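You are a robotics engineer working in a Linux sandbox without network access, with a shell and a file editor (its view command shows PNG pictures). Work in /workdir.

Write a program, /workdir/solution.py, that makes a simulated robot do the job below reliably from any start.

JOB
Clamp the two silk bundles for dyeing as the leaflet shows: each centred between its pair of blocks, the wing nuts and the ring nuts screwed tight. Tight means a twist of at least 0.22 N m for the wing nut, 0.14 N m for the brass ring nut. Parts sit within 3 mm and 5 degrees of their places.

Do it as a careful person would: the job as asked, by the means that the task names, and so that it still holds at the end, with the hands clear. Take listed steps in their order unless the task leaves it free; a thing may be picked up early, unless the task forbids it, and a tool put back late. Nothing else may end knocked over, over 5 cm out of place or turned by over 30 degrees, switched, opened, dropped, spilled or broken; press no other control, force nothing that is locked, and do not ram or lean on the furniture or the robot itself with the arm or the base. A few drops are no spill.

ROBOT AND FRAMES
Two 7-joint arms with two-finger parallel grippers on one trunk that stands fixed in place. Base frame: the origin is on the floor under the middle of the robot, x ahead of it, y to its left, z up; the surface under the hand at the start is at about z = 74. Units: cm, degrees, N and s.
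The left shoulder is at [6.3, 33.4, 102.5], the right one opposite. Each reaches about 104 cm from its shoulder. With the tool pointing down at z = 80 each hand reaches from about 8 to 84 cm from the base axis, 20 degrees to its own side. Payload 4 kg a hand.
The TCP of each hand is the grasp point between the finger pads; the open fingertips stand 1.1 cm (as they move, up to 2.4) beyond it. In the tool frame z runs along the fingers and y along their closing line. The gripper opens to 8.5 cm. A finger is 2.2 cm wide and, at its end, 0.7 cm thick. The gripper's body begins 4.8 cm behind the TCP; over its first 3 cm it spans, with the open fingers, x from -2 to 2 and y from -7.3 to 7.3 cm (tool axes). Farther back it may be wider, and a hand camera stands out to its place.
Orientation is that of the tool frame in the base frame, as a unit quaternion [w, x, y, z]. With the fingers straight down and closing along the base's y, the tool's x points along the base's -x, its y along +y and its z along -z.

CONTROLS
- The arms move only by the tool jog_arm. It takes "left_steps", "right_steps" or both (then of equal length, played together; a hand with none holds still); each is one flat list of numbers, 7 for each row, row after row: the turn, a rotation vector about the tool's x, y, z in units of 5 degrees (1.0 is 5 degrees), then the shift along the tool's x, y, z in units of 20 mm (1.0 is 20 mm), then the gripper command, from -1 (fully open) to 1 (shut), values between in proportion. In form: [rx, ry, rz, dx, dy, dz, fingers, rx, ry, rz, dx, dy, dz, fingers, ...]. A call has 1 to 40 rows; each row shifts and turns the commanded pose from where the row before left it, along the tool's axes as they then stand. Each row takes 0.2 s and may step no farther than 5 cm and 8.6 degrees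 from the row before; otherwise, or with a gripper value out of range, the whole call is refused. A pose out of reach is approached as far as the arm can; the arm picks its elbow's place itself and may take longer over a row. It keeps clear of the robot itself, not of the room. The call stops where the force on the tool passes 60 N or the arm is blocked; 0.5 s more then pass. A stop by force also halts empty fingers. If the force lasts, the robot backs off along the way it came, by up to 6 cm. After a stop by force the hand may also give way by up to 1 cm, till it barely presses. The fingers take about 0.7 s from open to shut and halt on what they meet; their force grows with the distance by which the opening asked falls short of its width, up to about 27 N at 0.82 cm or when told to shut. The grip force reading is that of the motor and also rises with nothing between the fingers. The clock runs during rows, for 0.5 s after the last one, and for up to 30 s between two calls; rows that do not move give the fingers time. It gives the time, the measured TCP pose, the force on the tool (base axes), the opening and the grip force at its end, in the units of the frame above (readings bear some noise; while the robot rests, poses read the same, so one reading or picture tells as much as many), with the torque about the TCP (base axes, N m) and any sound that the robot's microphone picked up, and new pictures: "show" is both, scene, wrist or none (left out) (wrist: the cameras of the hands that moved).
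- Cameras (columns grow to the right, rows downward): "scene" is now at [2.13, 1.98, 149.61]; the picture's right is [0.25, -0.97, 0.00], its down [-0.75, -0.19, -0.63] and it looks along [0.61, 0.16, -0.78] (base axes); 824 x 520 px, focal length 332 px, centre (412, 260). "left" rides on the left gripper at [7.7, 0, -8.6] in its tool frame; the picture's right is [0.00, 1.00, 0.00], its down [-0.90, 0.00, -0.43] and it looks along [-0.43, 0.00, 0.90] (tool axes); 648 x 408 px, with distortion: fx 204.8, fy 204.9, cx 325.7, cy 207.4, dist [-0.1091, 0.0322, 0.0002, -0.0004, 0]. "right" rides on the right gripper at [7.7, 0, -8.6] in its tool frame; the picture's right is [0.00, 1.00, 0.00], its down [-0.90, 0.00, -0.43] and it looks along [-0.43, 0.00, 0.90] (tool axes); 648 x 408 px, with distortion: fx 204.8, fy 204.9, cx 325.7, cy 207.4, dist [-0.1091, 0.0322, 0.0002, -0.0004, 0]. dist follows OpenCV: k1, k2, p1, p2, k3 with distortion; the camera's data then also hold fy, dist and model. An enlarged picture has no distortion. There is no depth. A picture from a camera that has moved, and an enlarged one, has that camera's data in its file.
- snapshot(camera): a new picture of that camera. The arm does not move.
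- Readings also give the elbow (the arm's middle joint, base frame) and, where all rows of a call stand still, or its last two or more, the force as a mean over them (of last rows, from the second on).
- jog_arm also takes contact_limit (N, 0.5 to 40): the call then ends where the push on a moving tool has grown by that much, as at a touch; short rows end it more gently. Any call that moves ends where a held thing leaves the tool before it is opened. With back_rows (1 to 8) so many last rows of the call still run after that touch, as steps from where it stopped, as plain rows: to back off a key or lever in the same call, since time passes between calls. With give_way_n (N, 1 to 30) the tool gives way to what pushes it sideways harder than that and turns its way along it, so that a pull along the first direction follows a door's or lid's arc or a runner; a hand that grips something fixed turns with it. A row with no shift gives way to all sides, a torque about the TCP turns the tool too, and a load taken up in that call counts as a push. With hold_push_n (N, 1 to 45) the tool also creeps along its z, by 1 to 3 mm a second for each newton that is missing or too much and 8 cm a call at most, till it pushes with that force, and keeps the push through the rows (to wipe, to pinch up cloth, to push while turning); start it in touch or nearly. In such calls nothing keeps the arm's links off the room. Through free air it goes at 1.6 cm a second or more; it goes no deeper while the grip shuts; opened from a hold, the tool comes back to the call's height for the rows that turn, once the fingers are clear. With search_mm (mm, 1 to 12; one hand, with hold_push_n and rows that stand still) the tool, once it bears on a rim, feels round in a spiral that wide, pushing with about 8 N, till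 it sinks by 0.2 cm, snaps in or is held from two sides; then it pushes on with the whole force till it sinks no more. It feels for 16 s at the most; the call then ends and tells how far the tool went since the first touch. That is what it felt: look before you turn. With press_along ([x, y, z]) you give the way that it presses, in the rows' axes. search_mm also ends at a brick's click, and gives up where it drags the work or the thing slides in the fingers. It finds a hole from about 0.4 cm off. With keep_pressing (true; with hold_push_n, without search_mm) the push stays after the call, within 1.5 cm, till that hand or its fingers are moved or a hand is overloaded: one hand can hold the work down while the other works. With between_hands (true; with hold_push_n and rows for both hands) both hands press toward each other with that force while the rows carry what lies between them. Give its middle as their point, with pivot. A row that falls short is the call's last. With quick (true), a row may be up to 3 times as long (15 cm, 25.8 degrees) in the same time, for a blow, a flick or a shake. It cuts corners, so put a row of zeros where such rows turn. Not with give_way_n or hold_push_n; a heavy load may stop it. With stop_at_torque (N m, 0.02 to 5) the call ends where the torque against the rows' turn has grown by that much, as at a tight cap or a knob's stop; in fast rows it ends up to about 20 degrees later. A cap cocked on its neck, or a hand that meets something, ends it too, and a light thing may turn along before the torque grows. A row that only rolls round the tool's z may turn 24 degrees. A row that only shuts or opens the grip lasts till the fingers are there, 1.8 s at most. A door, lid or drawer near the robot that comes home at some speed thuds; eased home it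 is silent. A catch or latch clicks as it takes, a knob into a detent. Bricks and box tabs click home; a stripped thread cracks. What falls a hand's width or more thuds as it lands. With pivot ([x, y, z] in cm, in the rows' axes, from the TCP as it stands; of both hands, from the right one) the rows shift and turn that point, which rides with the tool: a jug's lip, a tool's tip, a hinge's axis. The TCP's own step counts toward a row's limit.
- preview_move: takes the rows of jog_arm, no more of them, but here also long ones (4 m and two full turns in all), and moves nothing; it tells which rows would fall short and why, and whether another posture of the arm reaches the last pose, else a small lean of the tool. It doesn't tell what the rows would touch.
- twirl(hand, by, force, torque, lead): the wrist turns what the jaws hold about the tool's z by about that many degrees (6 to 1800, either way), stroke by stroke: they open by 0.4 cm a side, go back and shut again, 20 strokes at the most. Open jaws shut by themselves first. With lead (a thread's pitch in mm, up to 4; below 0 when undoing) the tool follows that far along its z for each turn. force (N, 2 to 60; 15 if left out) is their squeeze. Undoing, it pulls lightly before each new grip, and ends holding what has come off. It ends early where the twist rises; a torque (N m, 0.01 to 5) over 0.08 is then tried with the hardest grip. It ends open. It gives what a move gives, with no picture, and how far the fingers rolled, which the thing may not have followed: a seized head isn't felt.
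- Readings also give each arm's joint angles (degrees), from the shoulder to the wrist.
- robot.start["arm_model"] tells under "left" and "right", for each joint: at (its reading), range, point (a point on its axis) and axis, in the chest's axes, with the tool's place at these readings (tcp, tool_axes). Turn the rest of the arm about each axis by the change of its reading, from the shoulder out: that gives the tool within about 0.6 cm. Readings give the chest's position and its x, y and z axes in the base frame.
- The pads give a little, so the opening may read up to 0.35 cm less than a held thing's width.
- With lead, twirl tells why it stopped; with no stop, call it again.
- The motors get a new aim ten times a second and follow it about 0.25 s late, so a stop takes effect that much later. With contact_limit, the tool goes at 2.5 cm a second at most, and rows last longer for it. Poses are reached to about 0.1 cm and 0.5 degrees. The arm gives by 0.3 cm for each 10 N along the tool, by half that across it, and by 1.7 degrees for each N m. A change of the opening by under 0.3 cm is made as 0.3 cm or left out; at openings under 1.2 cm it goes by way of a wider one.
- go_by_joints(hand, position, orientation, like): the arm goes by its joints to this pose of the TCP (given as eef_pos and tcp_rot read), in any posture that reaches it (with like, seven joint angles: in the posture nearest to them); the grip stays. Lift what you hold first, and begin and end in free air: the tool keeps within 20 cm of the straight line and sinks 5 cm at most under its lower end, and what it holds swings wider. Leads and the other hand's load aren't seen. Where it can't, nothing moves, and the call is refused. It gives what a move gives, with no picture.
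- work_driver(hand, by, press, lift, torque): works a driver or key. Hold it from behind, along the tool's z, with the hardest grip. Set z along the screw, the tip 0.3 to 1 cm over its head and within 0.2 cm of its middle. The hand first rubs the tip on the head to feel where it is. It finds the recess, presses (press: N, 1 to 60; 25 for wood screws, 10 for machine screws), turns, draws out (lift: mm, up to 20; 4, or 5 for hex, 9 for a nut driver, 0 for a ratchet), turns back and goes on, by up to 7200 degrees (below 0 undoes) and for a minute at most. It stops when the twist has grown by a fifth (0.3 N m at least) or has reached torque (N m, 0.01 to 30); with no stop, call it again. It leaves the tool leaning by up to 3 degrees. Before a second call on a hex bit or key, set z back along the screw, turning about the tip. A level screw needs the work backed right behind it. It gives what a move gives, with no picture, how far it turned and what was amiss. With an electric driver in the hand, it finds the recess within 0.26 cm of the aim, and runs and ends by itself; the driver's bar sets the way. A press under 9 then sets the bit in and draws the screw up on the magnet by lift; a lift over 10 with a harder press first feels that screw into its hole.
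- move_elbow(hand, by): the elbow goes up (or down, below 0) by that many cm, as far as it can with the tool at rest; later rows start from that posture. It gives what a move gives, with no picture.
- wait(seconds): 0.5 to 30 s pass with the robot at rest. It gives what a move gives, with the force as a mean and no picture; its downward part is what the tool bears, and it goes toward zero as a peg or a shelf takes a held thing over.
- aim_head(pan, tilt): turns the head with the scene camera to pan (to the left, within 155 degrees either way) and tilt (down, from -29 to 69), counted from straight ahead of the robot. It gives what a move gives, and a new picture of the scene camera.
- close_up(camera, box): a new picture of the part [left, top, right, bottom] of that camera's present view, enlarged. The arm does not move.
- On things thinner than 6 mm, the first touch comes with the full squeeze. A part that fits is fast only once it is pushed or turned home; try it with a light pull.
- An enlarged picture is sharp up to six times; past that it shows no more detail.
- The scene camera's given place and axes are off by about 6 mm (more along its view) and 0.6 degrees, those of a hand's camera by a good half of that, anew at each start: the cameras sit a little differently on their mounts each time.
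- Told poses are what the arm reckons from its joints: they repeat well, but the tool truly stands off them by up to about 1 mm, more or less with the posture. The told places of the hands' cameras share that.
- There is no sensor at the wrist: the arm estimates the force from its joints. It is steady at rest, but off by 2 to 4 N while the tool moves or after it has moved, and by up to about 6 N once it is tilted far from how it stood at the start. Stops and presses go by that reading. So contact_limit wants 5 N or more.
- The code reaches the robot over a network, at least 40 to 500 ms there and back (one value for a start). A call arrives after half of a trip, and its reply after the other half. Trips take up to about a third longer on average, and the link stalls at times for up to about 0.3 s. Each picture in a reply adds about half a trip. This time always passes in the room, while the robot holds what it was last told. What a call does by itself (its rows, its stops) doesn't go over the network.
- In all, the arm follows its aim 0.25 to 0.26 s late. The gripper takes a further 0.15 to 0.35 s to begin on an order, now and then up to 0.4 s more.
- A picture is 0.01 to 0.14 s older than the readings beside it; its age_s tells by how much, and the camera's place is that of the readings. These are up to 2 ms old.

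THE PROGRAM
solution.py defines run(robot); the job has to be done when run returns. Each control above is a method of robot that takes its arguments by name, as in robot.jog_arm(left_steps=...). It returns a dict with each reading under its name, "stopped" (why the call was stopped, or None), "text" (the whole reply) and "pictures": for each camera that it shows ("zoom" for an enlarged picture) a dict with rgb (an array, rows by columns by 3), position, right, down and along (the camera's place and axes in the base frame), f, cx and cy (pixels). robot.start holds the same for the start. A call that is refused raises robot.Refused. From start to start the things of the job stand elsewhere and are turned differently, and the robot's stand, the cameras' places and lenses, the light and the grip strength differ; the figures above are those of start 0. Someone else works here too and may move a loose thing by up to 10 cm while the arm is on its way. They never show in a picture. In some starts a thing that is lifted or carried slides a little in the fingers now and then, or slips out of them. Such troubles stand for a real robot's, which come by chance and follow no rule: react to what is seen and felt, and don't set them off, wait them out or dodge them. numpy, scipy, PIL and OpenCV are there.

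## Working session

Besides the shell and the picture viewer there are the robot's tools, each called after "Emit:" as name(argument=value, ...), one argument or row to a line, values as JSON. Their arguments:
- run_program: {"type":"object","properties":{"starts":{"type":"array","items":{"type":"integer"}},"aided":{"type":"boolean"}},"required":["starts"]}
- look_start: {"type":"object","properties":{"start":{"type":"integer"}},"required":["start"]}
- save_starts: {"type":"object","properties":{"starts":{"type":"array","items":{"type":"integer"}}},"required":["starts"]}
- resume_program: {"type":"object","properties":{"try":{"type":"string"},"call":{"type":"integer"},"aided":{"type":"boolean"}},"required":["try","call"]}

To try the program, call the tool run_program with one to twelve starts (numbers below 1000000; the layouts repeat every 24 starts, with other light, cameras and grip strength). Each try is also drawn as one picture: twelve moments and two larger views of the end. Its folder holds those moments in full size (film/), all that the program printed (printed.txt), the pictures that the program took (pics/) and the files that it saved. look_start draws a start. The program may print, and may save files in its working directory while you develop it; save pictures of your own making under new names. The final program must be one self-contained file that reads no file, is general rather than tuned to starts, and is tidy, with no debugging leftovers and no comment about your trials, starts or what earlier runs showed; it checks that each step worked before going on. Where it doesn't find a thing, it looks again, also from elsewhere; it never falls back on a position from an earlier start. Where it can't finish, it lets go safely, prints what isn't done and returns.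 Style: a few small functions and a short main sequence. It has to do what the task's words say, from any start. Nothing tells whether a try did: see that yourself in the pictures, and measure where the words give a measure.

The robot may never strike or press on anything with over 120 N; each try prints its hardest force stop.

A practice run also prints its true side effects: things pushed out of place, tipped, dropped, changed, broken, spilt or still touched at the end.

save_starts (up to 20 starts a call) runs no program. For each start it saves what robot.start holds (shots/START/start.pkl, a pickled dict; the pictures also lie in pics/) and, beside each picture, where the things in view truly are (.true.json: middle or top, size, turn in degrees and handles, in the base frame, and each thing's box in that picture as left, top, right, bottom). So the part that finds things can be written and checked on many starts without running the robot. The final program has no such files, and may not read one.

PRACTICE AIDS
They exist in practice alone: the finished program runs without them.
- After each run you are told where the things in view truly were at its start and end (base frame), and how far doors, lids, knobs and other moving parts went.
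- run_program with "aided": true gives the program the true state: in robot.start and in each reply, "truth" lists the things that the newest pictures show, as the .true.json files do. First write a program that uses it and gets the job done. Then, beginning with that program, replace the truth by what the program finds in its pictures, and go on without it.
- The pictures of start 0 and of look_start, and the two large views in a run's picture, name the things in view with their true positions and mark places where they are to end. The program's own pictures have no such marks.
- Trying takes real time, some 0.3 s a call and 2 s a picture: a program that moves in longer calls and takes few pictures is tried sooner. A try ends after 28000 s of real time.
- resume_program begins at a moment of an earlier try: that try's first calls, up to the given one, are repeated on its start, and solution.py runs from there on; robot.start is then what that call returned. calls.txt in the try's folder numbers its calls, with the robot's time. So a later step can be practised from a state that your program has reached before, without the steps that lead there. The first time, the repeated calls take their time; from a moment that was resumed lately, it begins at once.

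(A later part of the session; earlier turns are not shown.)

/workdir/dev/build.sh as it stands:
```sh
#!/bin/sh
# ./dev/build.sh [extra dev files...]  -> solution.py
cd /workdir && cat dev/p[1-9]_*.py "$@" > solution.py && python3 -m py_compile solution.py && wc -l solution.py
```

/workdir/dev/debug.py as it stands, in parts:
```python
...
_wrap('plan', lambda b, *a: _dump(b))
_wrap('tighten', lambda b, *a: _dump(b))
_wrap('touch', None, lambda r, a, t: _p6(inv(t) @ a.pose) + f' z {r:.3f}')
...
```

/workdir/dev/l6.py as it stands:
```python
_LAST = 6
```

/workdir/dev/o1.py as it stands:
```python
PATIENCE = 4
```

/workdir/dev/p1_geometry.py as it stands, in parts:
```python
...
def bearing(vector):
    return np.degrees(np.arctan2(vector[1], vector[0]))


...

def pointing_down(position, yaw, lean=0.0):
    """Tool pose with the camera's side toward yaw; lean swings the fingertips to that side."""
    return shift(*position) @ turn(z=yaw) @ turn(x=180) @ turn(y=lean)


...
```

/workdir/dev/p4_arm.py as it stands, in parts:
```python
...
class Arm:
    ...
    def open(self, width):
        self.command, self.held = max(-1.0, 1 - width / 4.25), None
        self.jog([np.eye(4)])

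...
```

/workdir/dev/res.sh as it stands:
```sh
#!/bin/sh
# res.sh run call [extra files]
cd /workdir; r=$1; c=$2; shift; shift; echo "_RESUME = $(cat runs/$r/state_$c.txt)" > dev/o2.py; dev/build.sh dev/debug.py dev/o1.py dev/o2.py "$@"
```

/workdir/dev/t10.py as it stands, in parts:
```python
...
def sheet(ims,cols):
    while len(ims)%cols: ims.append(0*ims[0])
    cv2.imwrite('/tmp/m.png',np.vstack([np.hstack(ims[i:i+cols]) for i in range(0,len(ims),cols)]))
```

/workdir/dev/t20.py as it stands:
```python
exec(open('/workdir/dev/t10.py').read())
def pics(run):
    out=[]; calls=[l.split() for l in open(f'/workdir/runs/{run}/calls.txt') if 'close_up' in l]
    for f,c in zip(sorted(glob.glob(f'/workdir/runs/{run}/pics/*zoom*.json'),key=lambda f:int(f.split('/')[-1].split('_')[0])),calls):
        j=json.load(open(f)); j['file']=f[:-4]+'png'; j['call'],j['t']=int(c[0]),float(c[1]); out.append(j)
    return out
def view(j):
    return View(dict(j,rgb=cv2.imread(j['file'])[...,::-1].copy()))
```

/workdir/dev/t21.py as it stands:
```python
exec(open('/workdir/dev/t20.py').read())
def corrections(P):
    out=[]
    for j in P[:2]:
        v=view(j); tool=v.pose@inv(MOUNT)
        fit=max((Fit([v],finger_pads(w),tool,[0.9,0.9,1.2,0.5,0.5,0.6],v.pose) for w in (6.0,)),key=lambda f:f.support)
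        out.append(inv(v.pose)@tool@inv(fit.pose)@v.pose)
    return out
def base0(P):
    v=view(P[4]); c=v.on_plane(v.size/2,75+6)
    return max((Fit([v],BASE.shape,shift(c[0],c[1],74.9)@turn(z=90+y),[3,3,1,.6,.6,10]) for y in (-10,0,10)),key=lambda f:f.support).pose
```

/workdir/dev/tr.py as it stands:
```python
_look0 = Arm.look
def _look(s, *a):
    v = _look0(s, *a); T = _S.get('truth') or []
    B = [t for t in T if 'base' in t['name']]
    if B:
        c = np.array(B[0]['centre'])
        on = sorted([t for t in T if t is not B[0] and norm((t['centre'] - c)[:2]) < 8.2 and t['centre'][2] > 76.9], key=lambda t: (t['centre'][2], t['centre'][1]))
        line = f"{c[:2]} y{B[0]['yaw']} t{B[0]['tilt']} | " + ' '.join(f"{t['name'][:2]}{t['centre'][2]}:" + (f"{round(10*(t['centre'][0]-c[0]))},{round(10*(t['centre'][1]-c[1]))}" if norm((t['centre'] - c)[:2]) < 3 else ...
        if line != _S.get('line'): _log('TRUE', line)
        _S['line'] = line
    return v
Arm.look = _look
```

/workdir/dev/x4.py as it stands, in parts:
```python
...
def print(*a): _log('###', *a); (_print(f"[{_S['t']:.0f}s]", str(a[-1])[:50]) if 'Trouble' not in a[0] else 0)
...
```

```bash
cd /workdir; sed -i "s/_wrap('tighten', lambda b, \*a: _dump(b))/_wrap('tighten', lambda b, *a, **k: _dump(b))/" dev/debug.py; grep -n "_wrap('tighten'" dev/debug.py; dev/res.sh 044_start348 560 dev/tr.py dev/l6.py
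```

```text
69:_wrap('tighten', lambda b, *a, **k: _dump(b))
1777 solution.py
```

Emit:
resume_program(
  try="044_start348",
  call=560,
  aided=true,
)

```text
start 348: the program ran to its end; ended at 1527 s after 215 calls; force stops 0; side effects: none; picture: runs/050_start348/film.png
truly, at the start (base frame, cm): clamp base middle [64.5, 1.5, 82.7], turned -90.0 degrees; red round block middle [77.5, -16.0, 75.4], turned 90.0 degrees; red round block middle [68.0, -26.0, 75.4], turned 90.0 degrees; cream silk bundle middle [58.9, 17.9, 75.8], turned 98.0 degrees; clamp bar middle [77.5, 24.0, 75.5], turned 90.0 degrees; yellow square block middle [78.4, -24.5, 75.4], turned -123.0 degrees; yellow square block middle [68.0, -16.0, 75.4], turned 90.0 degrees; pink silk bundle middle [57.5, 30.2, 75.8], turned 88.0 degrees; clamp bar middle [68.0, 24.0, 75.5], turned 90.0 degrees; steel washer middle [77.5, 5.5, 75.8], turned 90.0 degrees; steel washer middle [77.5, -2.5, 75.8], turned 90.0 degrees; wing nut middle [62.4, -13.8, 75.8], turned 99.0 degrees; brass ring nut middle [61.1, -23.7, 77.0], turned -65.0 degrees; wing nut middle [55.5, -15.5, 75.8], turned 90.0 degrees; brass ring nut middle [56.3, -23.7, 77.0], turned 36.0 degrees; blue work board middle [67.0, 1.5, 74.8], turned -90.0 degrees
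truly, at the end (base frame, cm): clamp base middle [64.7, 1.5, 82.7], turned -90.0 degrees; red round block middle [64.7, 1.5, 80.0], turned 90.0 degrees; cream silk bundle middle [64.7, 1.5, 78.6], turned 89.0 degrees; clamp bar middle [64.7, 1.6, 86.0], turned 90.0 degrees; yellow square block middle [64.7, 1.6, 85.0], turned 0.0 degrees; pink silk bundle middle [64.7, 1.7, 83.6], turned 89.0 degrees; clamp bar middle [64.7, 1.5, 81.1], turned 90.0 degrees; steel washer middle [64.6, -5.9, 86.8], turned 45.0 degrees; steel washer middle [64.7, 9.1, 86.8], turned 179.0 degrees; wing nut middle [64.7, 9.1, 87.9], turned -152.0 degrees; brass ring nut middle [61.2, -23.7, 77.0], turned -65.0 degrees; wing nut middle [64.7, -5.9, 87.9], turned 78.0 degrees; brass ring nut middle [56.4, -23.7, 77.0], turned 36.0 degrees; blue tie-dyed t-shirt middle [67.2, -55.4, 77.2], its own corners (two of the hem, then the upper outer ends) [[75.1, -54.9, 74.1], [67.9, -55.9, 74.1], [62.2, -45.6, 74.1], [72.7, -63.1, 74.1]], the middle of its top edge [58.8, -53.2, 74.5], 20% lying open
[1527s] The clamp is built and tight.
[1527s] END real 1097
```

```bash
cd /workdir; grep -E "TRUE|regrip|twist_home ->" runs/050_start348/log.txt | cut -c1-230
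```

```text
[1127s c8] TRUE [64.6  1.6] y-90.0 t0 | cr78.6:0,-1 re80.0:1,-1 cl81.1:0,-1 pi83.6:0,1 ye85.0:1,0 cl86.1:1,0 wi87.9:y48 wi88.0:y125
[1158s c23] regrip -> 10 height 0.118 screwed 1408 w 1.6 real 95
[1184s c41] twist_home -> False -0.04/1.60 0.11/1.60 -0.02/1.60 0.07/1.60 -0.02/1.60 -0.03/1.60 0.12/1.60 0.09/1.60 0.02/1.60 -0.04/1.60 0.03/1.60 0.01/1.60 -0.01/1.60 0.00/1.60 -0.03/1.60 -0.09/1.60 0.06/1.60 -0.02/1.60
[1191s c44] TRUE [64.7  1.5] y-90.0 t0 | cr78.6:0,0 re80.0:0,-1 cl81.1:0,0 pi83.6:0,1 ye85.0:0,0 cl86.1:1,1 wi87.9:y-54 wi87.9:y48
[1191s c45] TRUE [64.7  1.5] y-90.0 t0 | cr78.6:0,0 re80.0:0,-1 cl81.1:0,0 pi83.6:0,1 ye85.0:0,1 cl86.1:1,1 wi87.9:y-54 wi87.9:y48
[1199s c48] regrip -> 10 height 0.067 screwed 1588 w 1.6 real 256
[1209s c54] twist_home -> False -0.06/1.60 -0.10/1.60 -0.09/1.60 0.01/1.60 -0.01/1.60 0.01/1.60
[1233s c65] TRUE [64.7  1.5] y-90.0 t0 | cr78.6:0,0 re80.0:0,-1 cl81.1:0,0 pi83.6:0,1 ye85.0:0,0 cl86.1:1,1 wi87.9:y-114 wi87.9:y48
[1260s c77] regrip -> 11 height 0.076 screwed 1665 w 1.6 real 392
[1282s c92] twist_home -> False -0.02/1.60 0.06/1.60 0.05/1.60 0.19/1.60 -0.09/1.60 0.00/1.60 0.02/1.60 0.10/1.60 0.13/1.60 0.13/1.60 -0.05/1.60 -0.04/1.60 -0.01/1.60 0.05/1.60 0.16/1.60
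[1305s c103] TRUE [64.7  1.6] y-90.0 t0 | cr78.6:0,-1 re80.0:0,-1 cl81.1:0,-1 pi83.6:0,1 ye85.0:0,0 cl86.1:0,0 wi87.9:y-114 wi87.9:y-101
[1326s c112] TRUE [64.7  1.6] y-90.0 t0 | cr78.6:0,-1 re80.0:0,-1 cl81.1:0,-1 pi83.6:0,1 ye85.0:0,0 cl86.0:0,0 wi87.9:y-114 wi87.9:y-101
[1334s c116] regrip -> 10 height 0.088 screwed 1648 w 1.6 real 589
[1353s c129] twist_home -> False -0.02/1.60 -0.10/1.60 -0.01/1.60 -0.01/1.60 0.06/1.60 0.13/1.60 0.07/1.60 0.02/1.57 -0.05/1.47 0.08/1.47 0.25/1.47 0.18/1.47 0.33/1.47
[1360s c132] TRUE [64.7  1.6] y-90.0 t0 | cr78.6:0,-1 re80.0:0,-1 cl81.1:0,-1 pi83.5:0,1 ye84.9:0,0 cl86.0:0,0 wi87.9:y141 wi87.9:y-101
[1369s c136] regrip -> 10 height 0.019 screwed 1778 w 1.6 real 732
[1376s c141] twist_home -> False 0.05/1.57 -0.03/1.54 0.17/1.47 0.31/1.47 0.30/1.54
[1403s c152] TRUE [64.7  1.5] y-90.0 t0 | cr78.6:0,0 re80.0:0,0 cl81.1:0,0 pi83.6:0,2 ye85.0:0,1 cl86.1:0,1 wi87.9:y117 wi87.9:y-101
[1422s c161] TRUE [64.7  1.6] y-90.0 t0 | cr78.6:0,-1 re80.0:0,-1 cl81.1:0,-1 pi83.5:0,1 ye84.9:0,0 cl86.0:0,0 wi87.9:y117 wi87.9:y-101
[1431s c165] regrip -> 11 height 0.035 screwed 1815 w 1.6 real 878
[1442s c173] twist_home -> True 0.21/1.57 0.05/1.47 0.63/1.54 0.68/1.54 0.72/1.54 0.70/1.57 0.99/1.57 1.20/1.60
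[1466s c184] TRUE [64.7  1.6] y-90.0 t0 | cr78.6:0,-1 re80.0:0,-1 cl81.1:0,-1 pi83.6:0,1 ye85.0:0,0 cl86.1:0,0 wi87.9:y117 wi87.9:y-152
[1486s c193] TRUE [64.7  1.6] y-90.0 t0 | cr78.6:0,-1 re80.0:0,-1 cl81.1:0,-1 pi83.5:0,1 ye84.9:0,0 cl86.0:0,0 wi87.9:y117 wi87.9:y-152
[1497s c199] regrip -> 10 height 0.024 screwed 1828 w 1.6 real 1035
[1507s c206] twist_home -> True -0.06/1.57 0.06/1.47 0.57/1.54 0.81/1.57 0.79/1.57 0.95/1.60 0.92/1.60
```

```bash
cd /workdir; dev/build.sh; cp solution.py dev/solution_051.py; mkdir -p dev/bak5; cp dev/p[1-9]_*.py dev/bak5/; md5sum solution.py; awk 'length>120' solution.py | wc -l; grep -nE "open\(|truth|pickle|imwrite|print\(" solution.py | grep -v "arm.open\|self.open"
```

```text
1669 solution.py
a4f1c78473572b21697414f1a5b8403c  solution.py
0
683:    def open(self, width):
1661:            print("Trouble:", trouble)
1669:    print("Not done: " + "; ".join(step[0] for step in steps) if steps else "The clamp is built and tight.")
```

Emit:
run_program(
  starts=[374,376,378,379,380,381,382,383,384,385,386,387],
)

```text
start 374: the program ran to its end; ended at 1919 s after 1085 calls; force stops 0; side effects: none; picture: runs/051_start374/film.png
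truly, at the start (base frame, cm): clamp base middle [59.5, -3.5, 82.7], turned -90.0 degrees; red round block middle [72.5, -21.0, 75.4], turned 90.0 degrees; red round block middle [63.0, -31.0, 75.4], turned 90.0 degrees; cream silk bundle middle [52.5, 14.0, 75.8], turned 93.0 degrees; clamp bar middle [72.5, 19.0, 75.5], turned 90.0 degrees; yellow square block middle [73.9, -28.6, 75.4], turned 162.0 degrees; yellow square block middle [63.5, -22.3, 75.4], turned 101.0 degrees; pink silk bundle middle [54.3, 27.2, 75.8], turned 21.0 degrees; clamp bar middle [63.0, 19.0, 75.5], turned 90.0 degrees; steel washer middle [72.5, 0.5, 75.8], turned 90.0 degrees; steel washer middle [72.5, -7.5, 75.8], turned 90.0 degrees; wing nut middle [55.9, -21.7, 75.8], turned -4.0 degrees; brass ring nut middle [56.0, -30.5, 77.0], turned 90.0 degrees; wing nut middle [50.5, -20.5, 75.8], turned 90.0 degrees; brass ring nut middle [50.5, -30.5, 77.0], turned 90.0 degrees; blue work board middle [62.0, -3.5, 74.8], turned -90.0 degrees
truly, at the end (base frame, cm): clamp base middle [59.3, -3.5, 82.7], turned -90.0 degrees; red round block middle [59.4, -3.6, 80.0], turned 59.0 degrees; red round block middle [59.4, -3.8, 77.2], turned 105.0 degrees; cream silk bundle middle [59.3, -3.6, 78.6], turned 90.0 degrees; clamp bar middle [59.3, -3.4, 86.1], turned 90.0 degrees; yellow square block middle [59.4, -3.5, 85.0], turned -90.0 degrees; yellow square block middle [59.3, -3.5, 82.2], turned 180.0 degrees; pink silk bundle middle [59.3, -3.5, 83.6], turned -90.0 degrees; clamp bar middle [59.4, -3.5, 81.1], turned 90.0 degrees; steel washer middle [59.3, -11.0, 86.8], turned 46.0 degrees; steel washer middle [59.4, 4.0, 86.8], turned 89.0 degrees; wing nut middle [59.4, 4.0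, 87.9], turned 53.0 degrees; brass ring nut middle [56.0, -30.6, 77.0], turned 90.0 degrees; wing nut middle [59.3, -11.0, 87.9], turned -97.0 degrees; brass ring nut middle [50.5, -30.6, 77.0], turned 90.0 degrees; blue tie-dyed t-shirt middle [62.2, -60.4, 77.2], its own corners (two of the hem, then the upper outer ends) [[70.1, -59.9, 74.1], [62.9, -60.9, 74.1], [57.2, -50.6, 74.1], [67.7, -68.1, 74.1]], the middle of its top edge [53.8, -58.2, 74.5], 20% lying open
Trouble: the fingers have not closed on the wing nut
Trouble: the fingers have not closed on the wing nut
Trouble: the fingers have not closed on the wing nut
Trouble: the fingers have not closed on the wing nut
Trouble: the fingers have not closed on the wing nut
Trouble: the fingers have not closed on the wing nut
Not done: tightening the wing nuts; putting on the first ring nut; tightening the first ring nut; putting on the second ring nut; tightening the second ring nut

start 376: the program ran to its end; ended at 2559 s after 1434 calls; force stops 0; side effects: none; picture: runs/051_start376/film.png
truly, at the start (base frame, cm): clamp base middle [59.5, 11.5, 82.7], turned -90.0 degrees; red round block middle [72.5, -6.0, 75.4], turned 90.0 degrees; red round block middle [64.7, -15.3, 75.4], turned -28.0 degrees; cream silk bundle middle [52.5, 29.0, 75.8], turned 93.0 degrees; clamp bar middle [72.5, 34.0, 75.5], turned 90.0 degrees; yellow square block middle [73.1, -15.4, 75.4], turned 14.0 degrees; yellow square block middle [63.0, -6.0, 75.4], turned 90.0 degrees; pink silk bundle middle [52.5, 40.2, 75.8], turned 88.0 degrees; clamp bar middle [63.0, 34.0, 75.5], turned 90.0 degrees; steel washer middle [72.5, 15.5, 75.8], turned 90.0 degrees; steel washer middle [72.5, 7.5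, 75.8], turned 90.0 degrees; wing nut middle [55.9, -4.0, 75.8], turned 170.0 degrees; brass ring nut middle [56.0, -15.5, 77.0], turned 90.0 degrees; wing nut middle [50.5, -5.5, 75.8], turned 90.0 degrees; brass ring nut middle [50.5, -15.5, 77.0], turned 90.0 degrees; blue work board middle [62.0, 11.5, 74.8], turned -90.0 degrees
truly, at the end (base frame, cm): clamp base middle [60.0, 11.7, 82.7], turned -93.0 degrees; red round block middle [60.1, 11.7, 80.0], turned 87.0 degrees; red round block middle [60.1, 11.7, 77.2], turned -3.0 degrees; cream silk bundle middle [60.0, 11.7, 78.6], turned 87.0 degrees; clamp bar middle [59.9, 11.6, 86.0], turned -93.0 degrees; yellow square block middle [59.9, 11.7, 85.0], turned 87.0 degrees; yellow square block middle [59.9, 11.7, 82.2], turned -3.0 degrees; pink silk bundle middle [59.9, 11.8, 83.6], turned -94.0 degrees; clamp bar middle [60.0, 11.7, 81.1], turned -93.0 degrees; steel washer middle [59.5, 4.2, 86.8], turned -4.0 degrees; steel washer middle [60.4, 19.3, 86.8], turned 94.0 degrees; wing nut middle [60.4, 19.2, 87.9], turned 68.0 degrees; brass ring nut middle [60.4, 19.2, 91.7], turned 87.0 degrees; wing nut middle [59.5, 4.2, 87.9], turned 49.0 degrees; brass ring nut middle [59.5, 4.2, 91.7], turned 87.0 degrees; blue tie-dyed t-shirt middle [62.2, -45.4, 77.2], its own corners (two of the hem, then the upper outer ends) [[70.1, -44.9, 74.1], [62.9, -45.8, 74.1], [57.3, -35.6, 74.1], [67.7, -53.1, 74.1]], the middle of its top edge [53.8, -43.2, 74.5], 20% lying open
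Trouble: the fingers have not closed on the wing nut
Trouble: the fingers have not closed on the wing nut
The clamp is built and tight.

start 378: the program ran to its end; ended at 2881 s after 1611 calls; force stops 0; side effects: none; picture: runs/051_start378/film.png
truly, at the start (base frame, cm): clamp base middle [64.5, 6.5, 82.7], turned -90.0 degrees; red round block middle [77.5, -11.0, 75.4], turned 90.0 degrees; red round block middle [68.0, -21.0, 75.4], turned 90.0 degrees; cream silk bundle middle [57.5, 24.0, 75.8], turned 93.0 degrees; clamp bar middle [75.6, 32.2, 75.5], turned 82.0 degrees; yellow square block middle [77.5, -21.0, 75.4], turned 90.0 degrees; yellow square block middle [68.0, -11.0, 75.4], turned 90.0 degrees; pink silk bundle middle [58.8, 37.2, 75.8], turned 18.0 degrees; clamp bar middle [68.0, 29.0, 75.5], turned 90.0 degrees; steel washer middle [77.5, 10.5, 75.8], turned 90.0 degrees; steel washer middle [77.5, 2.5, 75.8], turned 90.0 degrees; wing nut middle [61.0, -10.5, 75.8], turned 90.0 degrees; brass ring nut middle [61.0, -20.5, 77.0], turned 90.0 degrees; wing nut middle [55.5, -10.5, 75.8], turned 90.0 degrees; brass ring nut middle [55.5, -20.5, 77.0], turned 90.0 degrees; blue work board middle [67.0, 6.5, 74.8], turned -90.0 degrees
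truly, at the end (base frame, cm): clamp base middle [65.1, 6.6, 82.7], turned -96.0 degrees; red round block middle [65.1, 6.5, 77.2], turned 115.0 degrees; red round block middle [65.1, 6.5, 79.9], turned 115.0 degrees; cream silk bundle middle [65.2, 6.7, 78.5], turned -96.0 degrees; clamp bar middle [65.0, 6.7, 80.9], turned -96.0 degrees; yellow square block middle [65.1, 6.5, 82.0], turned 175.0 degrees; yellow square block middle [65.1, 6.6, 84.8], turned 85.0 degrees; pink silk bundle middle [65.1, 6.6, 83.4], turned -95.0 degrees; clamp bar middle [65.1, 6.7, 85.9], turned 84.0 degrees; steel washer middle [64.5, -0.9, 86.7], turned 39.0 degrees; steel washer middle [65.9, 14.1, 86.6], turned 68.0 degrees; wing nut middle [64.4, -0.8, 87.8], turned 84.0 degrees; brass ring nut middle [65.8, 14.1, 91.7], turned -93.0 degrees; wing nut middle [65.8, 14.1, 87.7], turned 31.0 degrees; brass ring nut middle [64.4, -0.8, 91.7], turned 84.0 degrees; blue tie-dyed t-shirt middle [67.2, -50.4, 77.2], its own corners (two of the hem, then the upper outer ends) [[75.1, -49.9, 74.1], [67.9, -50.8, 74.1], [62.3, -40.6, 74.1], [72.7, -58.1, 74.1]], the middle of its top edge [58.8, -48.2, 74.5], 20% lying open
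Trouble: the wing nut is not where it was
The clamp is built and tight.

start 379: the program ran to its end; ended at 2691 s after 1442 calls; force stops 0; side effects: none; picture: runs/051_start379/film.png
truly, at the start (base frame, cm): clamp base middle [59.5, 6.5, 82.7], turned -90.0 degrees; red round block middle [72.5, -11.0, 75.4], turned 90.0 degrees; red round block middle [63.0, -21.0, 75.4], turned 90.0 degrees; cream silk bundle middle [52.5, 24.0, 75.8], turned 93.0 degrees; clamp bar middle [72.5, 29.0, 75.5], turned 90.0 degrees; yellow square block middle [71.2, -22.1, 75.4], turned -92.0 degrees; yellow square block middle [63.2, -9.4, 75.4], turned -2.0 degrees; pink silk bundle middle [52.5, 35.2, 75.8], turned 88.0 degrees; clamp bar middle [63.0, 29.0, 75.5], turned 90.0 degrees; steel washer middle [72.5, 10.5, 75.8], turned 90.0 degrees; steel washer middle [72.5, 2.5, 75.8], turned 90.0 degrees; wing nut middle [56.0, -10.5, 75.8], turned 90.0 degrees; brass ring nut middle [56.0, -20.5, 77.0], turned 90.0 degrees; wing nut middle [50.5, -10.5, 75.8], turned 90.0 degrees; brass ring nut middle [50.5, -20.5, 77.0], turned 90.0 degrees; blue work board middle [62.0, 6.5, 74.8], turned -90.0 degrees
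truly, at the end (base frame, cm): clamp base middle [59.9, 6.6, 82.7], turned -88.0 degrees; red round block middle [59.9, 6.6, 80.0], turned 75.0 degrees; red round block middle [59.9, 6.5, 77.2], turned 107.0 degrees; cream silk bundle middle [59.8, 6.5, 78.6], turned -88.0 degrees; clamp bar middle [59.9, 6.6, 86.0], turned 91.0 degrees; yellow square block middle [59.9, 6.7, 82.2], turned 1.0 degrees; yellow square block middle [59.8, 6.5, 85.0], turned 2.0 degrees; pink silk bundle middle [59.8, 6.7, 83.6], turned -89.0 degrees; clamp bar middle [59.9, 6.5, 81.1], turned 92.0 degrees; steel washer middle [60.1, -0.9, 86.8], turned 91.0 degrees; steel washer middle [59.6, 14.1, 86.8], turned 0.0 degrees; wing nut middle [59.7, 14.1, 87.9], turned 28.0 degrees; brass ring nut middle [59.7, 14.1, 91.7], turned -87.0 degrees; wing nut middle [60.1, -0.9, 87.9], turned 91.0 degrees; brass ring nut middle [60.1, -0.9, 91.7], turned 91.0 degrees; blue tie-dyed t-shirt middle [62.2, -50.4, 77.2], its own corners (two of the hem, then the upper outer ends) [[70.1, -49.9, 74.1], [62.9, -50.8, 74.1], [57.3, -40.6, 74.1], [67.7, -58.1, 74.1]], the middle of its top edge [53.8, -48.2, 74.5], 20% lying open
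Trouble: the red block is not where it was
The clamp is built and tight.

start 380: the program ran to its end; ended at 2301 s after 1235 calls; force stops 0; side effects: none; picture: runs/051_start380/film.png
truly, at the start (base frame, cm): clamp base middle [59.5, 6.5, 82.7], turned -90.0 degrees; red round block middle [72.1, -12.9, 75.4], turned 75.0 degrees; red round block middle [63.0, -21.0, 75.4], turned 90.0 degrees; cream silk bundle middle [52.5, 24.0, 75.8], turned 93.0 degrees; clamp bar middle [72.5, 29.0, 75.5], turned 90.0 degrees; yellow square block middle [72.5, -21.0, 75.4], turned 90.0 degrees; yellow square block middle [64.2, -10.5, 75.4], turned -140.0 degrees; pink silk bundle middle [52.5, 35.2, 75.8], turned 88.0 degrees; clamp bar middle [63.0, 29.0, 75.5], turned 90.0 degrees; steel washer middle [72.5, 10.5, 75.8], turned 90.0 degrees; steel washer middle [72.5, 2.5, 75.8], turned 90.0 degrees; wing nut middle [56.7, -11.3, 75.8], turned -66.0 degrees; brass ring nut middle [56.0, -20.5, 77.0], turned 90.0 degrees; wing nut middle [50.5, -10.5, 75.8], turned 90.0 degrees; brass ring nut middle [50.5, -20.5, 77.0], turned 90.0 degrees; blue work board middle [62.0, 6.5, 74.8], turned -90.0 degrees
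truly, at the end (base frame, cm): clamp base middle [59.7, 6.1, 82.7], turned -93.0 degrees; red round block middle [59.8, 6.1, 80.0], turned 147.0 degrees; red round block middle [59.7, 6.1, 77.2], turned 103.0 degrees; cream silk bundle middle [59.7, 6.0, 78.6], turned 87.0 degrees; clamp bar middle [59.8, 6.1, 86.0], turned 88.0 degrees; yellow square block middle [59.8, 6.1, 82.2], turned 178.0 degrees; yellow square block middle [59.7, 6.2, 84.9], turned -3.0 degrees; pink silk bundle middle [59.8, 6.2, 83.6], turned -93.0 degrees; clamp bar middle [59.7, 6.1, 81.1], turned 87.0 degrees; steel washer middle [59.4, -1.4, 86.8], turned 88.0 degrees; steel washer middle [60.1, 13.5, 86.8], turned 85.0 degrees; wing nut middle [59.3, -1.4, 87.9], turned -123.0 degrees; brass ring nut middle [60.0, 13.6, 91.7], turned -91.0 degrees; wing nut middle [60.0, 13.6, 87.9], turned 45.0 degrees; brass ring nut middle [59.3, -1.4, 91.7], turned 87.0 degrees; blue tie-dyed t-shirt middle [62.2, -50.4, 77.2], its own corners (two of the hem, then the upper outer ends) [[70.1, -49.9, 74.1], [62.9, -50.9, 74.1], [57.2, -40.6, 74.1], [67.7, -58.1, 74.1]], the middle of its top edge [53.8, -48.2, 74.5], 20% lying open
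The clamp is built and tight.

start 381: the program ran to its end; ended at 3146 s after 1497 calls; force stops 0; side effects: none; picture: runs/051_start381/film.png
truly, at the start (base frame, cm): clamp base middle [64.5, 6.5, 82.7], turned -90.0 degrees; red round block middle [77.5, -11.0, 75.4], turned 90.0 degrees; red round block middle [69.0, -22.1, 75.4], turned -137.0 degrees; cream silk bundle middle [56.6, 21.7, 75.8], turned 7.0 degrees; clamp bar middle [75.6, 24.0, 75.5], turned -89.0 degrees; yellow square block middle [77.5, -21.0, 75.4], turned 90.0 degrees; yellow square block middle [67.2, -12.8, 75.4], turned 18.0 degrees; pink silk bundle middle [57.5, 35.2, 75.8], turned 88.0 degrees; clamp bar middle [68.0, 29.0, 75.5], turned 90.0 degrees; steel washer middle [77.5, 10.5, 75.8], turned 90.0 degrees; steel washer middle [77.5, 2.5, 75.8], turned 90.0 degrees; wing nut middle [61.0, -10.5, 75.8], turned 90.0 degrees; brass ring nut middle [59.7, -20.2, 77.0], turned -58.0 degrees; wing nut middle [55.5, -10.5, 75.8], turned 90.0 degrees; brass ring nut middle [55.5, -20.5, 77.0], turned 90.0 degrees; blue work board middle [67.0, 6.5, 74.8], turned -90.0 degrees
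truly, at the end (base frame, cm): clamp base middle [65.5, 5.9, 82.7], turned -90.0 degrees; red round block middle [65.5, 5.9, 80.0], turned 89.0 degrees; red round block middle [65.6, 5.9, 77.2], turned -107.0 degrees; cream silk bundle middle [65.5, 5.9, 78.6], turned -90.0 degrees; clamp bar middle [65.5, 6.0, 81.1], turned -91.0 degrees; yellow square block middle [65.5, 5.9, 84.9], turned 180.0 degrees; yellow square block middle [65.5, 5.9, 82.2], turned 89.0 degrees; pink silk bundle middle [65.5, 6.0, 83.5], turned -91.0 degrees; clamp bar middle [65.5, 6.0, 86.0], turned 90.0 degrees; steel washer middle [65.4, -1.6, 86.8], turned 59.0 degrees; steel washer middle [65.5, 13.5, 86.8], turned 89.0 degrees; wing nut middle [65.5, 13.4, 87.9], turned -23.0 degrees; brass ring nut middle [65.5, -1.6, 91.7], turned 90.0 degrees; wing nut middle [65.5, -1.6, 87.9], turned 77.0 degrees; brass ring nut middle [65.5, 13.4, 91.7], turned -91.0 degrees; blue tie-dyed t-shirt middle [67.2, -50.4, 77.2], its own corners (two of the hem, then the upper outer ends) [[75.1, -49.9, 74.1], [67.9, -50.9, 74.1], [62.2, -40.6, 74.1], [72.7, -58.1, 74.1]], the middle of its top edge [58.8, -48.2, 74.5], 20% lying open
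Trouble: the red block is not where it was
Trouble: the fingers have not closed on the wing nut
Trouble: the fingers have not closed on the wing nut
The clamp is built and tight.

start 382: the program ran to its end; ended at 2693 s after 1321 calls; force stops 0; side effects: none; picture: runs/051_start382/film.png
truly, at the start (base frame, cm): clamp base middle [59.5, 6.5, 82.7], turned -90.0 degrees; red round block middle [72.5, -11.0, 75.4], turned 90.0 degrees; red round block middle [63.0, -21.0, 75.4], turned 90.0 degrees; cream silk bundle middle [52.5, 24.0, 75.8], turned 93.0 degrees; clamp bar middle [72.5, 29.0, 75.5], turned 90.0 degrees; yellow square block middle [72.5, -21.0, 75.4], turned 90.0 degrees; yellow square block middle [63.0, -11.0, 75.4], turned 90.0 degrees; pink silk bundle middle [50.7, 34.0, 75.8], turned -90.0 degrees; clamp bar middle [63.0, 29.0, 75.5], turned 90.0 degrees; steel washer middle [72.5, 10.5, 75.8], turned 90.0 degrees; steel washer middle [72.5, 2.5, 75.8], turned 90.0 degrees; wing nut middle [56.0, -10.5, 75.8], turned 90.0 degrees; brass ring nut middle [56.0, -20.5, 77.0], turned 90.0 degrees; wing nut middle [50.5, -10.5, 75.8], turned 90.0 degrees; brass ring nut middle [50.5, -20.5, 77.0], turned 90.0 degrees; blue work board middle [62.0, 6.5, 74.8], turned -90.0 degrees
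truly, at the end (base frame, cm): clamp base middle [60.1, 6.4, 82.7], turned -91.0 degrees; red round block middle [60.1, 6.4, 80.0], turned 59.0 degrees; red round block middle [60.1, 6.4, 77.2], turned 105.0 degrees; cream silk bundle middle [60.2, 6.4, 78.6], turned 89.0 degrees; clamp bar middle [60.2, 6.5, 86.0], turned 89.0 degrees; yellow square block middle [60.1, 6.5, 82.2], turned 179.0 degrees; yellow square block middle [60.1, 6.4, 85.0], turned 89.0 degrees; pink silk bundle middle [60.1, 6.5, 83.6], turned 89.0 degrees; clamp bar middle [60.1, 6.4, 81.1], turned 89.0 degrees; steel washer middle [60.0, -1.1, 86.8], turned 89.0 degrees; steel washer middle [60.1, 14.0, 86.8], turned 73.0 degrees; wing nut middle [60.2, 13.9, 87.9], turned 36.0 degrees; brass ring nut middle [60.2, 13.9, 91.7], turned -90.0 degrees; wing nut middle [60.0, -1.0, 87.9], turned 61.0 degrees; brass ring nut middle [60.0, -1.0, 91.7], turned 89.0 degrees; blue tie-dyed t-shirt middle [62.2, -50.4, 77.2], its own corners (two of the hem, then the upper outer ends) [[70.1, -49.9, 74.1], [62.9, -50.9, 74.1], [57.2, -40.6, 74.1], [67.7, -58.1, 74.1]], the middle of its top edge [53.8, -48.2, 74.5], 20% lying open
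Trouble: the pink bundle is not where it was
The clamp is built and tight.

start 383: the program ran to its end; ended at 2174 s after 1242 calls; force stops 0; side effects: none; picture: runs/051_start383/film.png
truly, at the start (base frame, cm): clamp base middle [59.5, 1.5, 82.7], turned -90.0 degrees; red round block middle [70.7, -16.0, 75.4], turned -85.0 degrees; red round block middle [64.8, -25.7, 75.4], turned -75.0 degrees; cream silk bundle middle [52.3, 20.9, 75.8], turned -177.0 degrees; clamp bar middle [72.5, 24.0, 75.5], turned 90.0 degrees; yellow square block middle [72.5, -26.0, 75.4], turned 90.0 degrees; yellow square block middle [63.0, -16.0, 75.4], turned 90.0 degrees; pink silk bundle middle [52.5, 30.2, 75.8], turned 88.0 degrees; clamp bar middle [63.0, 24.0, 75.5], turned 90.0 degrees; steel washer middle [72.5, 5.5, 75.8], turned 90.0 degrees; steel washer middle [72.5, -2.5, 75.8], turned 90.0 degrees; wing nut middle [56.0, -15.5, 75.8], turned 90.0 degrees; brass ring nut middle [56.0, -25.5, 77.0], turned 90.0 degrees; wing nut middle [49.8, -16.8, 75.8], turned -36.0 degrees; brass ring nut middle [50.5, -25.5, 77.0], turned 90.0 degrees; blue tie-dyed t-shirt middle [62.2, -55.4, 77.2], its own corners (two of the hem, then the upper outer ends) [[70.1, -54.9, 74.1], [62.9, -55.8, 74.1], [57.3, -45.6, 74.1], [67.7, -63.1, 74.1]], the middle of its top edge [53.8, -53.2, 74.5], 20% lying open
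truly, at the end (base frame, cm): clamp base middle [59.6, 1.3, 82.7], turned -90.0 degrees; red round block middle [59.5, 1.3, 77.2], turned -68.0 degrees; red round block middle [59.6, 1.3, 80.0], turned -45.0 degrees; cream silk bundle middle [59.6, 1.2, 78.6], turned 90.0 degrees; clamp bar middle [59.5, 1.4, 86.0], turned 90.0 degrees; yellow square block middle [59.5, 1.3, 82.2], turned -180.0 degrees; yellow square block middle [59.5, 1.3, 85.0], turned 90.0 degrees; pink silk bundle middle [59.5, 1.4, 83.6], turned 90.0 degrees; clamp bar middle [59.7, 1.4, 81.1], turned 90.0 degrees; steel washer middle [59.6, -6.2, 86.8], turned 45.0 degrees; steel washer middle [59.5, 8.8, 86.8], turned 119.0 degrees; wing nut middle [59.6, 8.8, 87.9], turned 21.0 degrees; brass ring nut middle [59.6, 8.8, 91.7], turned 90.0 degrees; wing nut middle [59.7, -6.2, 87.9], turned -99.0 degrees; brass ring nut middle [59.7, -6.2, 91.7], turned 90.0 degrees; blue tie-dyed t-shirt middle [62.2, -55.4, 77.2], its own corners (two of the hem, then the upper outer ends) [[70.1, -54.9, 74.1], [62.9, -55.8, 74.1], [57.3, -45.6, 74.1], [67.7, -63.1, 74.1]], the middle of its top edge [53.8, -53.2, 74.5], 20% lying open
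The clamp is built and tight.

start 384: the program ran to its end; ended at 2432 s after 1314 calls; force stops 0; side effects: none; picture: runs/051_start384/film.png
truly, at the start (base frame, cm): clamp base middle [59.5, 16.5, 82.7], turned -90.0 degrees; red round block middle [72.5, -1.0, 75.4], turned 90.0 degrees; red round block middle [62.5, -9.5, 75.4], turned 121.0 degrees; cream silk bundle middle [52.5, 34.0, 75.8], turned 93.0 degrees; clamp bar middle [72.5, 39.0, 75.5], turned 90.0 degrees; yellow square block middle [74.3, -9.6, 75.4], turned 76.0 degrees; yellow square block middle [63.0, -1.0, 75.4], turned 90.0 degrees; pink silk bundle middle [52.5, 45.2, 75.8], turned 88.0 degrees; clamp bar middle [63.0, 39.0, 75.5], turned 90.0 degrees; steel washer middle [72.5, 20.5, 75.8], turned 90.0 degrees; steel washer middle [72.5, 12.5, 75.8], turned 90.0 degrees; wing nut middle [56.0, -0.5, 75.8], turned 90.0 degrees; brass ring nut middle [56.0, -10.5, 77.0], turned 90.0 degrees; wing nut middle [50.5, -0.5, 75.8], turned 90.0 degrees; brass ring nut middle [50.5, -10.5, 77.0], turned 90.0 degrees; blue work board middle [62.0, 16.5, 74.8], turned -90.0 degrees
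truly, at the end (base frame, cm): clamp base middle [59.6, 16.1, 82.7], turned -91.0 degrees; red round block middle [59.6, 16.2, 80.0], turned 73.0 degrees; red round block middle [59.5, 16.1, 77.2], turned 88.0 degrees; cream silk bundle middle [59.6, 16.1, 78.6], turned 88.0 degrees; clamp bar middle [59.6, 16.2, 86.0], turned -92.0 degrees; yellow square block middle [59.6, 16.1, 85.0], turned -1.0 degrees; yellow square block middle [59.6, 16.1, 82.2], turned 88.0 degrees; pink silk bundle middle [59.6, 16.1, 83.6], turned -91.0 degrees; clamp bar middle [59.7, 16.1, 81.1], turned -91.0 degrees; steel washer middle [59.4, 8.6, 86.8], turned 74.0 degrees; steel washer middle [59.8, 23.6, 86.8], turned 72.0 degrees; wing nut middle [59.8, 23.6, 87.9], turned 51.0 degrees; brass ring nut middle [59.4, 8.6, 91.7], turned 89.0 degrees; wing nut middle [59.4, 8.6, 87.9], turned 57.0 degrees; brass ring nut middle [59.8, 23.6, 91.7], turned 90.0 degrees; blue tie-dyed t-shirt middle [62.2, -40.4, 77.2], its own corners (two of the hem, then the upper outer ends) [[70.1, -39.9, 74.1], [62.9, -40.8, 74.1], [57.3, -30.6, 74.1], [67.7, -48.1, 74.1]], the middle of its top edge [53.8, -38.2, 74.5], 20% lying open
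Trouble: the fingers have not closed on the yellow block
The clamp is built and tight.

start 385: the program ran to its end; ended at 2331 s after 1330 calls; force stops 0; side effects: none; picture: runs/051_start385/film.png
truly, at the start (base frame, cm): clamp base middle [59.5, 1.5, 82.7], turned -90.0 degrees; red round block middle [71.8, -14.6, 75.4], turned -150.0 degrees; red round block middle [64.8, -27.7, 75.4], turned -42.0 degrees; cream silk bundle middle [52.5, 19.0, 75.8], turned 93.0 degrees; clamp bar middle [72.5, 24.0, 75.5], turned 90.0 degrees; yellow square block middle [72.5, -26.0, 75.4], turned 90.0 degrees; yellow square block middle [64.0, -17.0, 75.4], turned 108.0 degrees; pink silk bundle middle [52.5, 30.2, 75.8], turned 88.0 degrees; clamp bar middle [63.0, 24.0, 75.5], turned 90.0 degrees; steel washer middle [72.5, 5.5, 75.8], turned 90.0 degrees; steel washer middle [72.5, -2.5, 75.8], turned 90.0 degrees; wing nut middle [56.0, -15.5, 75.8], turned 90.0 degrees; brass ring nut middle [56.0, -25.5, 77.0], turned 90.0 degrees; wing nut middle [49.4, -16.2, 75.8], turned 140.0 degrees; brass ring nut middle [50.5, -25.5, 77.0], turned 90.0 degrees; blue work board middle [62.0, 1.5, 74.8], turned -90.0 degrees
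truly, at the end (base frame, cm): clamp base middle [60.2, 1.4, 82.7], turned -90.0 degrees; red round block middle [60.2, 1.4, 80.0], turned -164.0 degrees; red round block middle [60.1, 1.3, 77.2], turned -12.0 degrees; cream silk bundle middle [60.2, 1.4, 78.6], turned 90.0 degrees; clamp bar middle [60.1, 1.4, 86.0], turned 90.0 degrees; yellow square block middle [60.2, 1.5, 85.0], turned -180.0 degrees; yellow square block middle [60.2, 1.4, 82.2], turned -179.0 degrees; pink silk bundle middle [60.2, 1.5, 83.6], turned 90.0 degrees; clamp bar middle [60.1, 1.4, 81.1], turned 90.0 degrees; steel washer middle [60.2, -6.1, 86.8], turned 61.0 degrees; steel washer middle [60.1, 8.9, 86.8], turned 137.0 degrees; wing nut middle [60.2, 8.9, 87.9], turned 74.0 degrees; brass ring nut middle [60.2, 8.9, 91.7], turned 90.0 degrees; wing nut middle [60.2, -6.1, 87.9], turned 53.0 degrees; brass ring nut middle [60.2, -6.1, 91.7], turned 90.0 degrees; blue tie-dyed t-shirt middle [62.2, -55.4, 77.2], its own corners (two of the hem, then the upper outer ends) [[70.1, -54.9, 74.1], [62.9, -55.9, 74.1], [57.2, -45.6, 74.1], [67.7, -63.1, 74.1]], the middle of its top edge [53.8, -53.2, 74.5], 20% lying open
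Trouble: the fingers have not closed on the pink bundle
The clamp is built and tight.

start 386: the program ran to its end; ended at 2320 s after 1349 calls; force stops 0; side effects: none; picture: runs/051_start386/film.png
truly, at the start (base frame, cm): clamp base middle [59.5, -3.5, 82.7], turned -90.0 degrees; red round block middle [72.5, -21.0, 75.4], turned 90.0 degrees; red round block middle [63.0, -31.0, 75.4], turned 90.0 degrees; cream silk bundle middle [52.5, 14.0, 75.8], turned 93.0 degrees; clamp bar middle [72.5, 19.0, 75.5], turned 90.0 degrees; yellow square block middle [72.5, -31.0, 75.4], turned 90.0 degrees; yellow square block middle [63.0, -21.0, 75.4], turned 90.0 degrees; pink silk bundle middle [52.5, 25.2, 75.8], turned 88.0 degrees; clamp bar middle [63.0, 19.0, 75.5], turned 90.0 degrees; steel washer middle [72.5, 0.5, 75.8], turned 90.0 degrees; steel washer middle [72.5, -7.5, 75.8], turned 90.0 degrees; wing nut middle [55.2, -19.7, 75.8], turned 42.0 degrees; brass ring nut middle [56.0, -30.5, 77.0], turned 90.0 degrees; wing nut middle [50.5, -20.5, 75.8], turned 90.0 degrees; brass ring nut middle [50.5, -30.5, 77.0], turned 90.0 degrees; blue work board middle [62.0, -3.5, 74.8], turned -90.0 degrees
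truly, at the end (base frame, cm): clamp base middle [59.8, -3.8, 82.7], turned -90.0 degrees; red round block middle [59.9, -3.8, 80.0], turned 74.0 degrees; red round block middle [59.8, -3.7, 77.2], turned 120.0 degrees; cream silk bundle middle [59.7, -3.8, 78.6], turned 90.0 degrees; clamp bar middle [59.8, -3.7, 86.0], turned 90.0 degrees; yellow square block middle [59.8, -3.7, 82.2], turned -180.0 degrees; yellow square block middle [59.8, -3.8, 85.0], turned 91.0 degrees; pink silk bundle middle [59.8, -3.7, 83.6], turned 90.0 degrees; clamp bar middle [59.8, -3.7, 81.1], turned 90.0 degrees; steel washer middle [59.8, -11.3, 86.8], turned 76.0 degrees; steel washer middle [59.7, 3.8, 86.8], turned 91.0 degrees; wing nut middle [59.8, -11.3, 87.9], turned 110.0 degrees; brass ring nut middle [59.8, -11.3, 91.7], turned 90.0 degrees; wing nut middle [59.8, 3.7, 87.9], turned -12.0 degrees; brass ring nut middle [59.8, 3.7, 91.7], turned 89.0 degrees; blue tie-dyed t-shirt middle [62.2, -60.4, 77.2], its own corners (two of the hem, then the upper outer ends) [[70.1, -59.9, 74.1], [62.9, -60.8, 74.1], [57.3, -50.6, 74.1], [67.7, -68.1, 74.1]], the middle of its top edge [53.8, -58.2, 74.5], 20% lying open
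The clamp is built and tight.

start 387: the program ran to its end; ended at 2495 s after 1317 calls; force stops 0; side effects: none; picture: runs/051_start387/film.png
truly, at the start (base frame, cm): clamp base middle [64.5, 1.5, 82.7], turned -90.0 degrees; red round block middle [77.5, -16.0, 75.4], turned 90.0 degrees; red round block middle [68.0, -26.0, 75.4], turned 90.0 degrees; cream silk bundle middle [57.5, 19.0, 75.8], turned 93.0 degrees; clamp bar middle [77.5, 24.0, 75.5], turned 90.0 degrees; yellow square block middle [77.5, -26.0, 75.4], turned 90.0 degrees; yellow square block middle [68.0, -16.0, 75.4], turned 90.0 degrees; pink silk bundle middle [56.5, 28.0, 75.8], turned 179.0 degrees; clamp bar middle [68.0, 24.0, 75.5], turned 90.0 degrees; steel washer middle [77.5, 5.5, 75.8], turned 90.0 degrees; steel washer middle [77.5, -2.5, 75.8], turned 90.0 degrees; wing nut middle [60.4, -13.6, 75.8], turned 178.0 degrees; brass ring nut middle [61.0, -25.5, 77.0], turned 90.0 degrees; wing nut middle [55.5, -15.5, 75.8], turned 90.0 degrees; brass ring nut middle [55.5, -25.5, 77.0], turned 90.0 degrees; blue work board middle [67.0, 1.5, 74.8], turned -90.0 degrees
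truly, at the end (base frame, cm): clamp base middle [65.1, 1.2, 82.7], turned -90.0 degrees; red round block middle [65.2, 1.1, 80.0], turned 122.0 degrees; red round block middle [65.1, 1.2, 77.2], turned 120.0 degrees; cream silk bundle middle [65.1, 1.2, 78.6], turned 89.0 degrees; clamp bar middle [65.1, 1.3, 86.0], turned 90.0 degrees; yellow square block middle [65.1, 1.2, 82.2], turned 180.0 degrees; yellow square block middle [65.0, 1.2, 85.0], turned 180.0 degrees; pink silk bundle middle [65.2, 1.3, 83.6], turned 89.0 degrees; clamp bar middle [65.2, 1.2, 81.1], turned 89.0 degrees; steel washer middle [65.0, -6.3, 86.8], turned 80.0 degrees; steel washer middle [65.1, 8.8, 86.8], turned 164.0 degrees; wing nut middle [65.2, 8.7, 87.9], turned 22.0 degrees; brass ring nut middle [65.2, 8.7, 91.7], turned -91.0 degrees; wing nut middle [65.1, -6.3, 87.9], turned 115.0 degrees; brass ring nut middle [65.1, -6.3, 91.7], turned 90.0 degrees; blue tie-dyed t-shirt middle [67.2, -55.4, 77.2], its own corners (two of the hem, then the upper outer ends) [[75.1, -54.9, 74.1], [67.9, -55.9, 74.1], [62.2, -45.6, 74.1], [72.7, -63.1, 74.1]], the middle of its top edge [58.8, -53.2, 74.5], 20% lying open
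The clamp is built and tight.
```

```bash
cd /workdir; cat > /tmp/a.py <<'E'
exec(open('/workdir/dev/t21.py').read())
ims=[]
for r in '051_start374','051_start376','051_start381':
    P=pics(r); s=[]; print(r)
    for a,b in zip(P,P[1:]):
        if b['call']==a['call']+1 and b['t']-a['t']<1.2 and a['f']>560 and a['t']>600 and 97<a['position'][2]<100.5 and b['f']<400:
            s.append(a); print(f"{a['call']}:{a['position'][1]:.0f},{a['position'][2]:.2f}/{bearing(a['along']):.0f}",end=' ')
    print()
    if r[-3:]=='374': ims=[cv2.putText(cv2.resize(cv2.imread(a['file']),(486,306)),str(a['call']),(10,30),0,1,(0,255,0),2) for a in s[-12:]]
sheet(ims,4)
E
python3 /tmp/a.py
```

```text
051_start374
432:10,98.73/-46 440:9,98.95/-45 447:9,99.05/-44 456:9,98.91/-45 463:9,98.89/-43 471:9,98.66/-44 482:9,98.56/-45 522:-4,98.74/-57 530:-4,98.96/-58 541:-5,98.91/-57 552:-4,98.80/-58 563:-5,98.81/-58 570:-4,98.68/-57 579:-5,98.67/-58 600:-1,98.62/135 617:9,98.66/-145 648:-5,98.66/-57 685:-1,98.60/136 715:-10,98.54/-177 729:-4,98.54/-67 753:11,98.56/-104 785:8,98.47/-146 809:-4,98.48/-67 846:8,98.45/-147 885:-9,98.43/-14 925:-12,98.47/169 961:-12,98.63/169 1000:-11,98.59/179 1036:-12,98.55/171 1072:-12,98.46/172 
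051_start376
427:9,98.99/-138 435:9,99.16/-138 446:9,99.03/-138 456:9,99.02/-138 467:9,99.05/-138 474:9,98.83/-138 485:9,98.82/-138 493:9,98.76/-139 648:25,99.22/-121 659:26,98.95/-125 666:25,99.22/-124 677:25,99.01/-126 688:25,99.11/-125 695:25,98.97/-124 702:25,98.87/-124 713:25,98.82/-125 728:26,98.77/-124 764:9,98.69/-141 799:12,98.57/116 815:25,98.67/-134 846:-2,98.52/119 860:9,98.68/-140 894:14,98.60/136 920:-2,98.57/131 937:9,98.67/-147 961:27,98.59/-93 977:25,98.60/-127 1006:8,98.53/-148 
051_start381
442:5,98.93/-51 450:5,99.02/-51 459:5,98.96/-51 466:5,98.82/-50 473:5,98.95/-50 484:5,98.79/-51 491:5,98.79/-50 527:20,98.80/-129 536:20,98.67/-129 543:20,99.14/-128 550:20,98.92/-128 560:20,98.98/-128 567:20,98.92/-128 574:20,98.87/-130 585:20,98.81/-128 605:5,98.71/-51 636:20,98.72/-129 668:5,98.53/-129 685:6,98.62/-60 715:9,98.61/141 731:19,98.65/-140 762:6,98.57/-88 801:6,98.80/-88 840:6,98.80/-88 862:5,98.70/-56 889:10,98.54/154 925:3,98.54/-32 952:20,98.56/-126 987:4,98.50/-42 1024:9,98.45/140 
```

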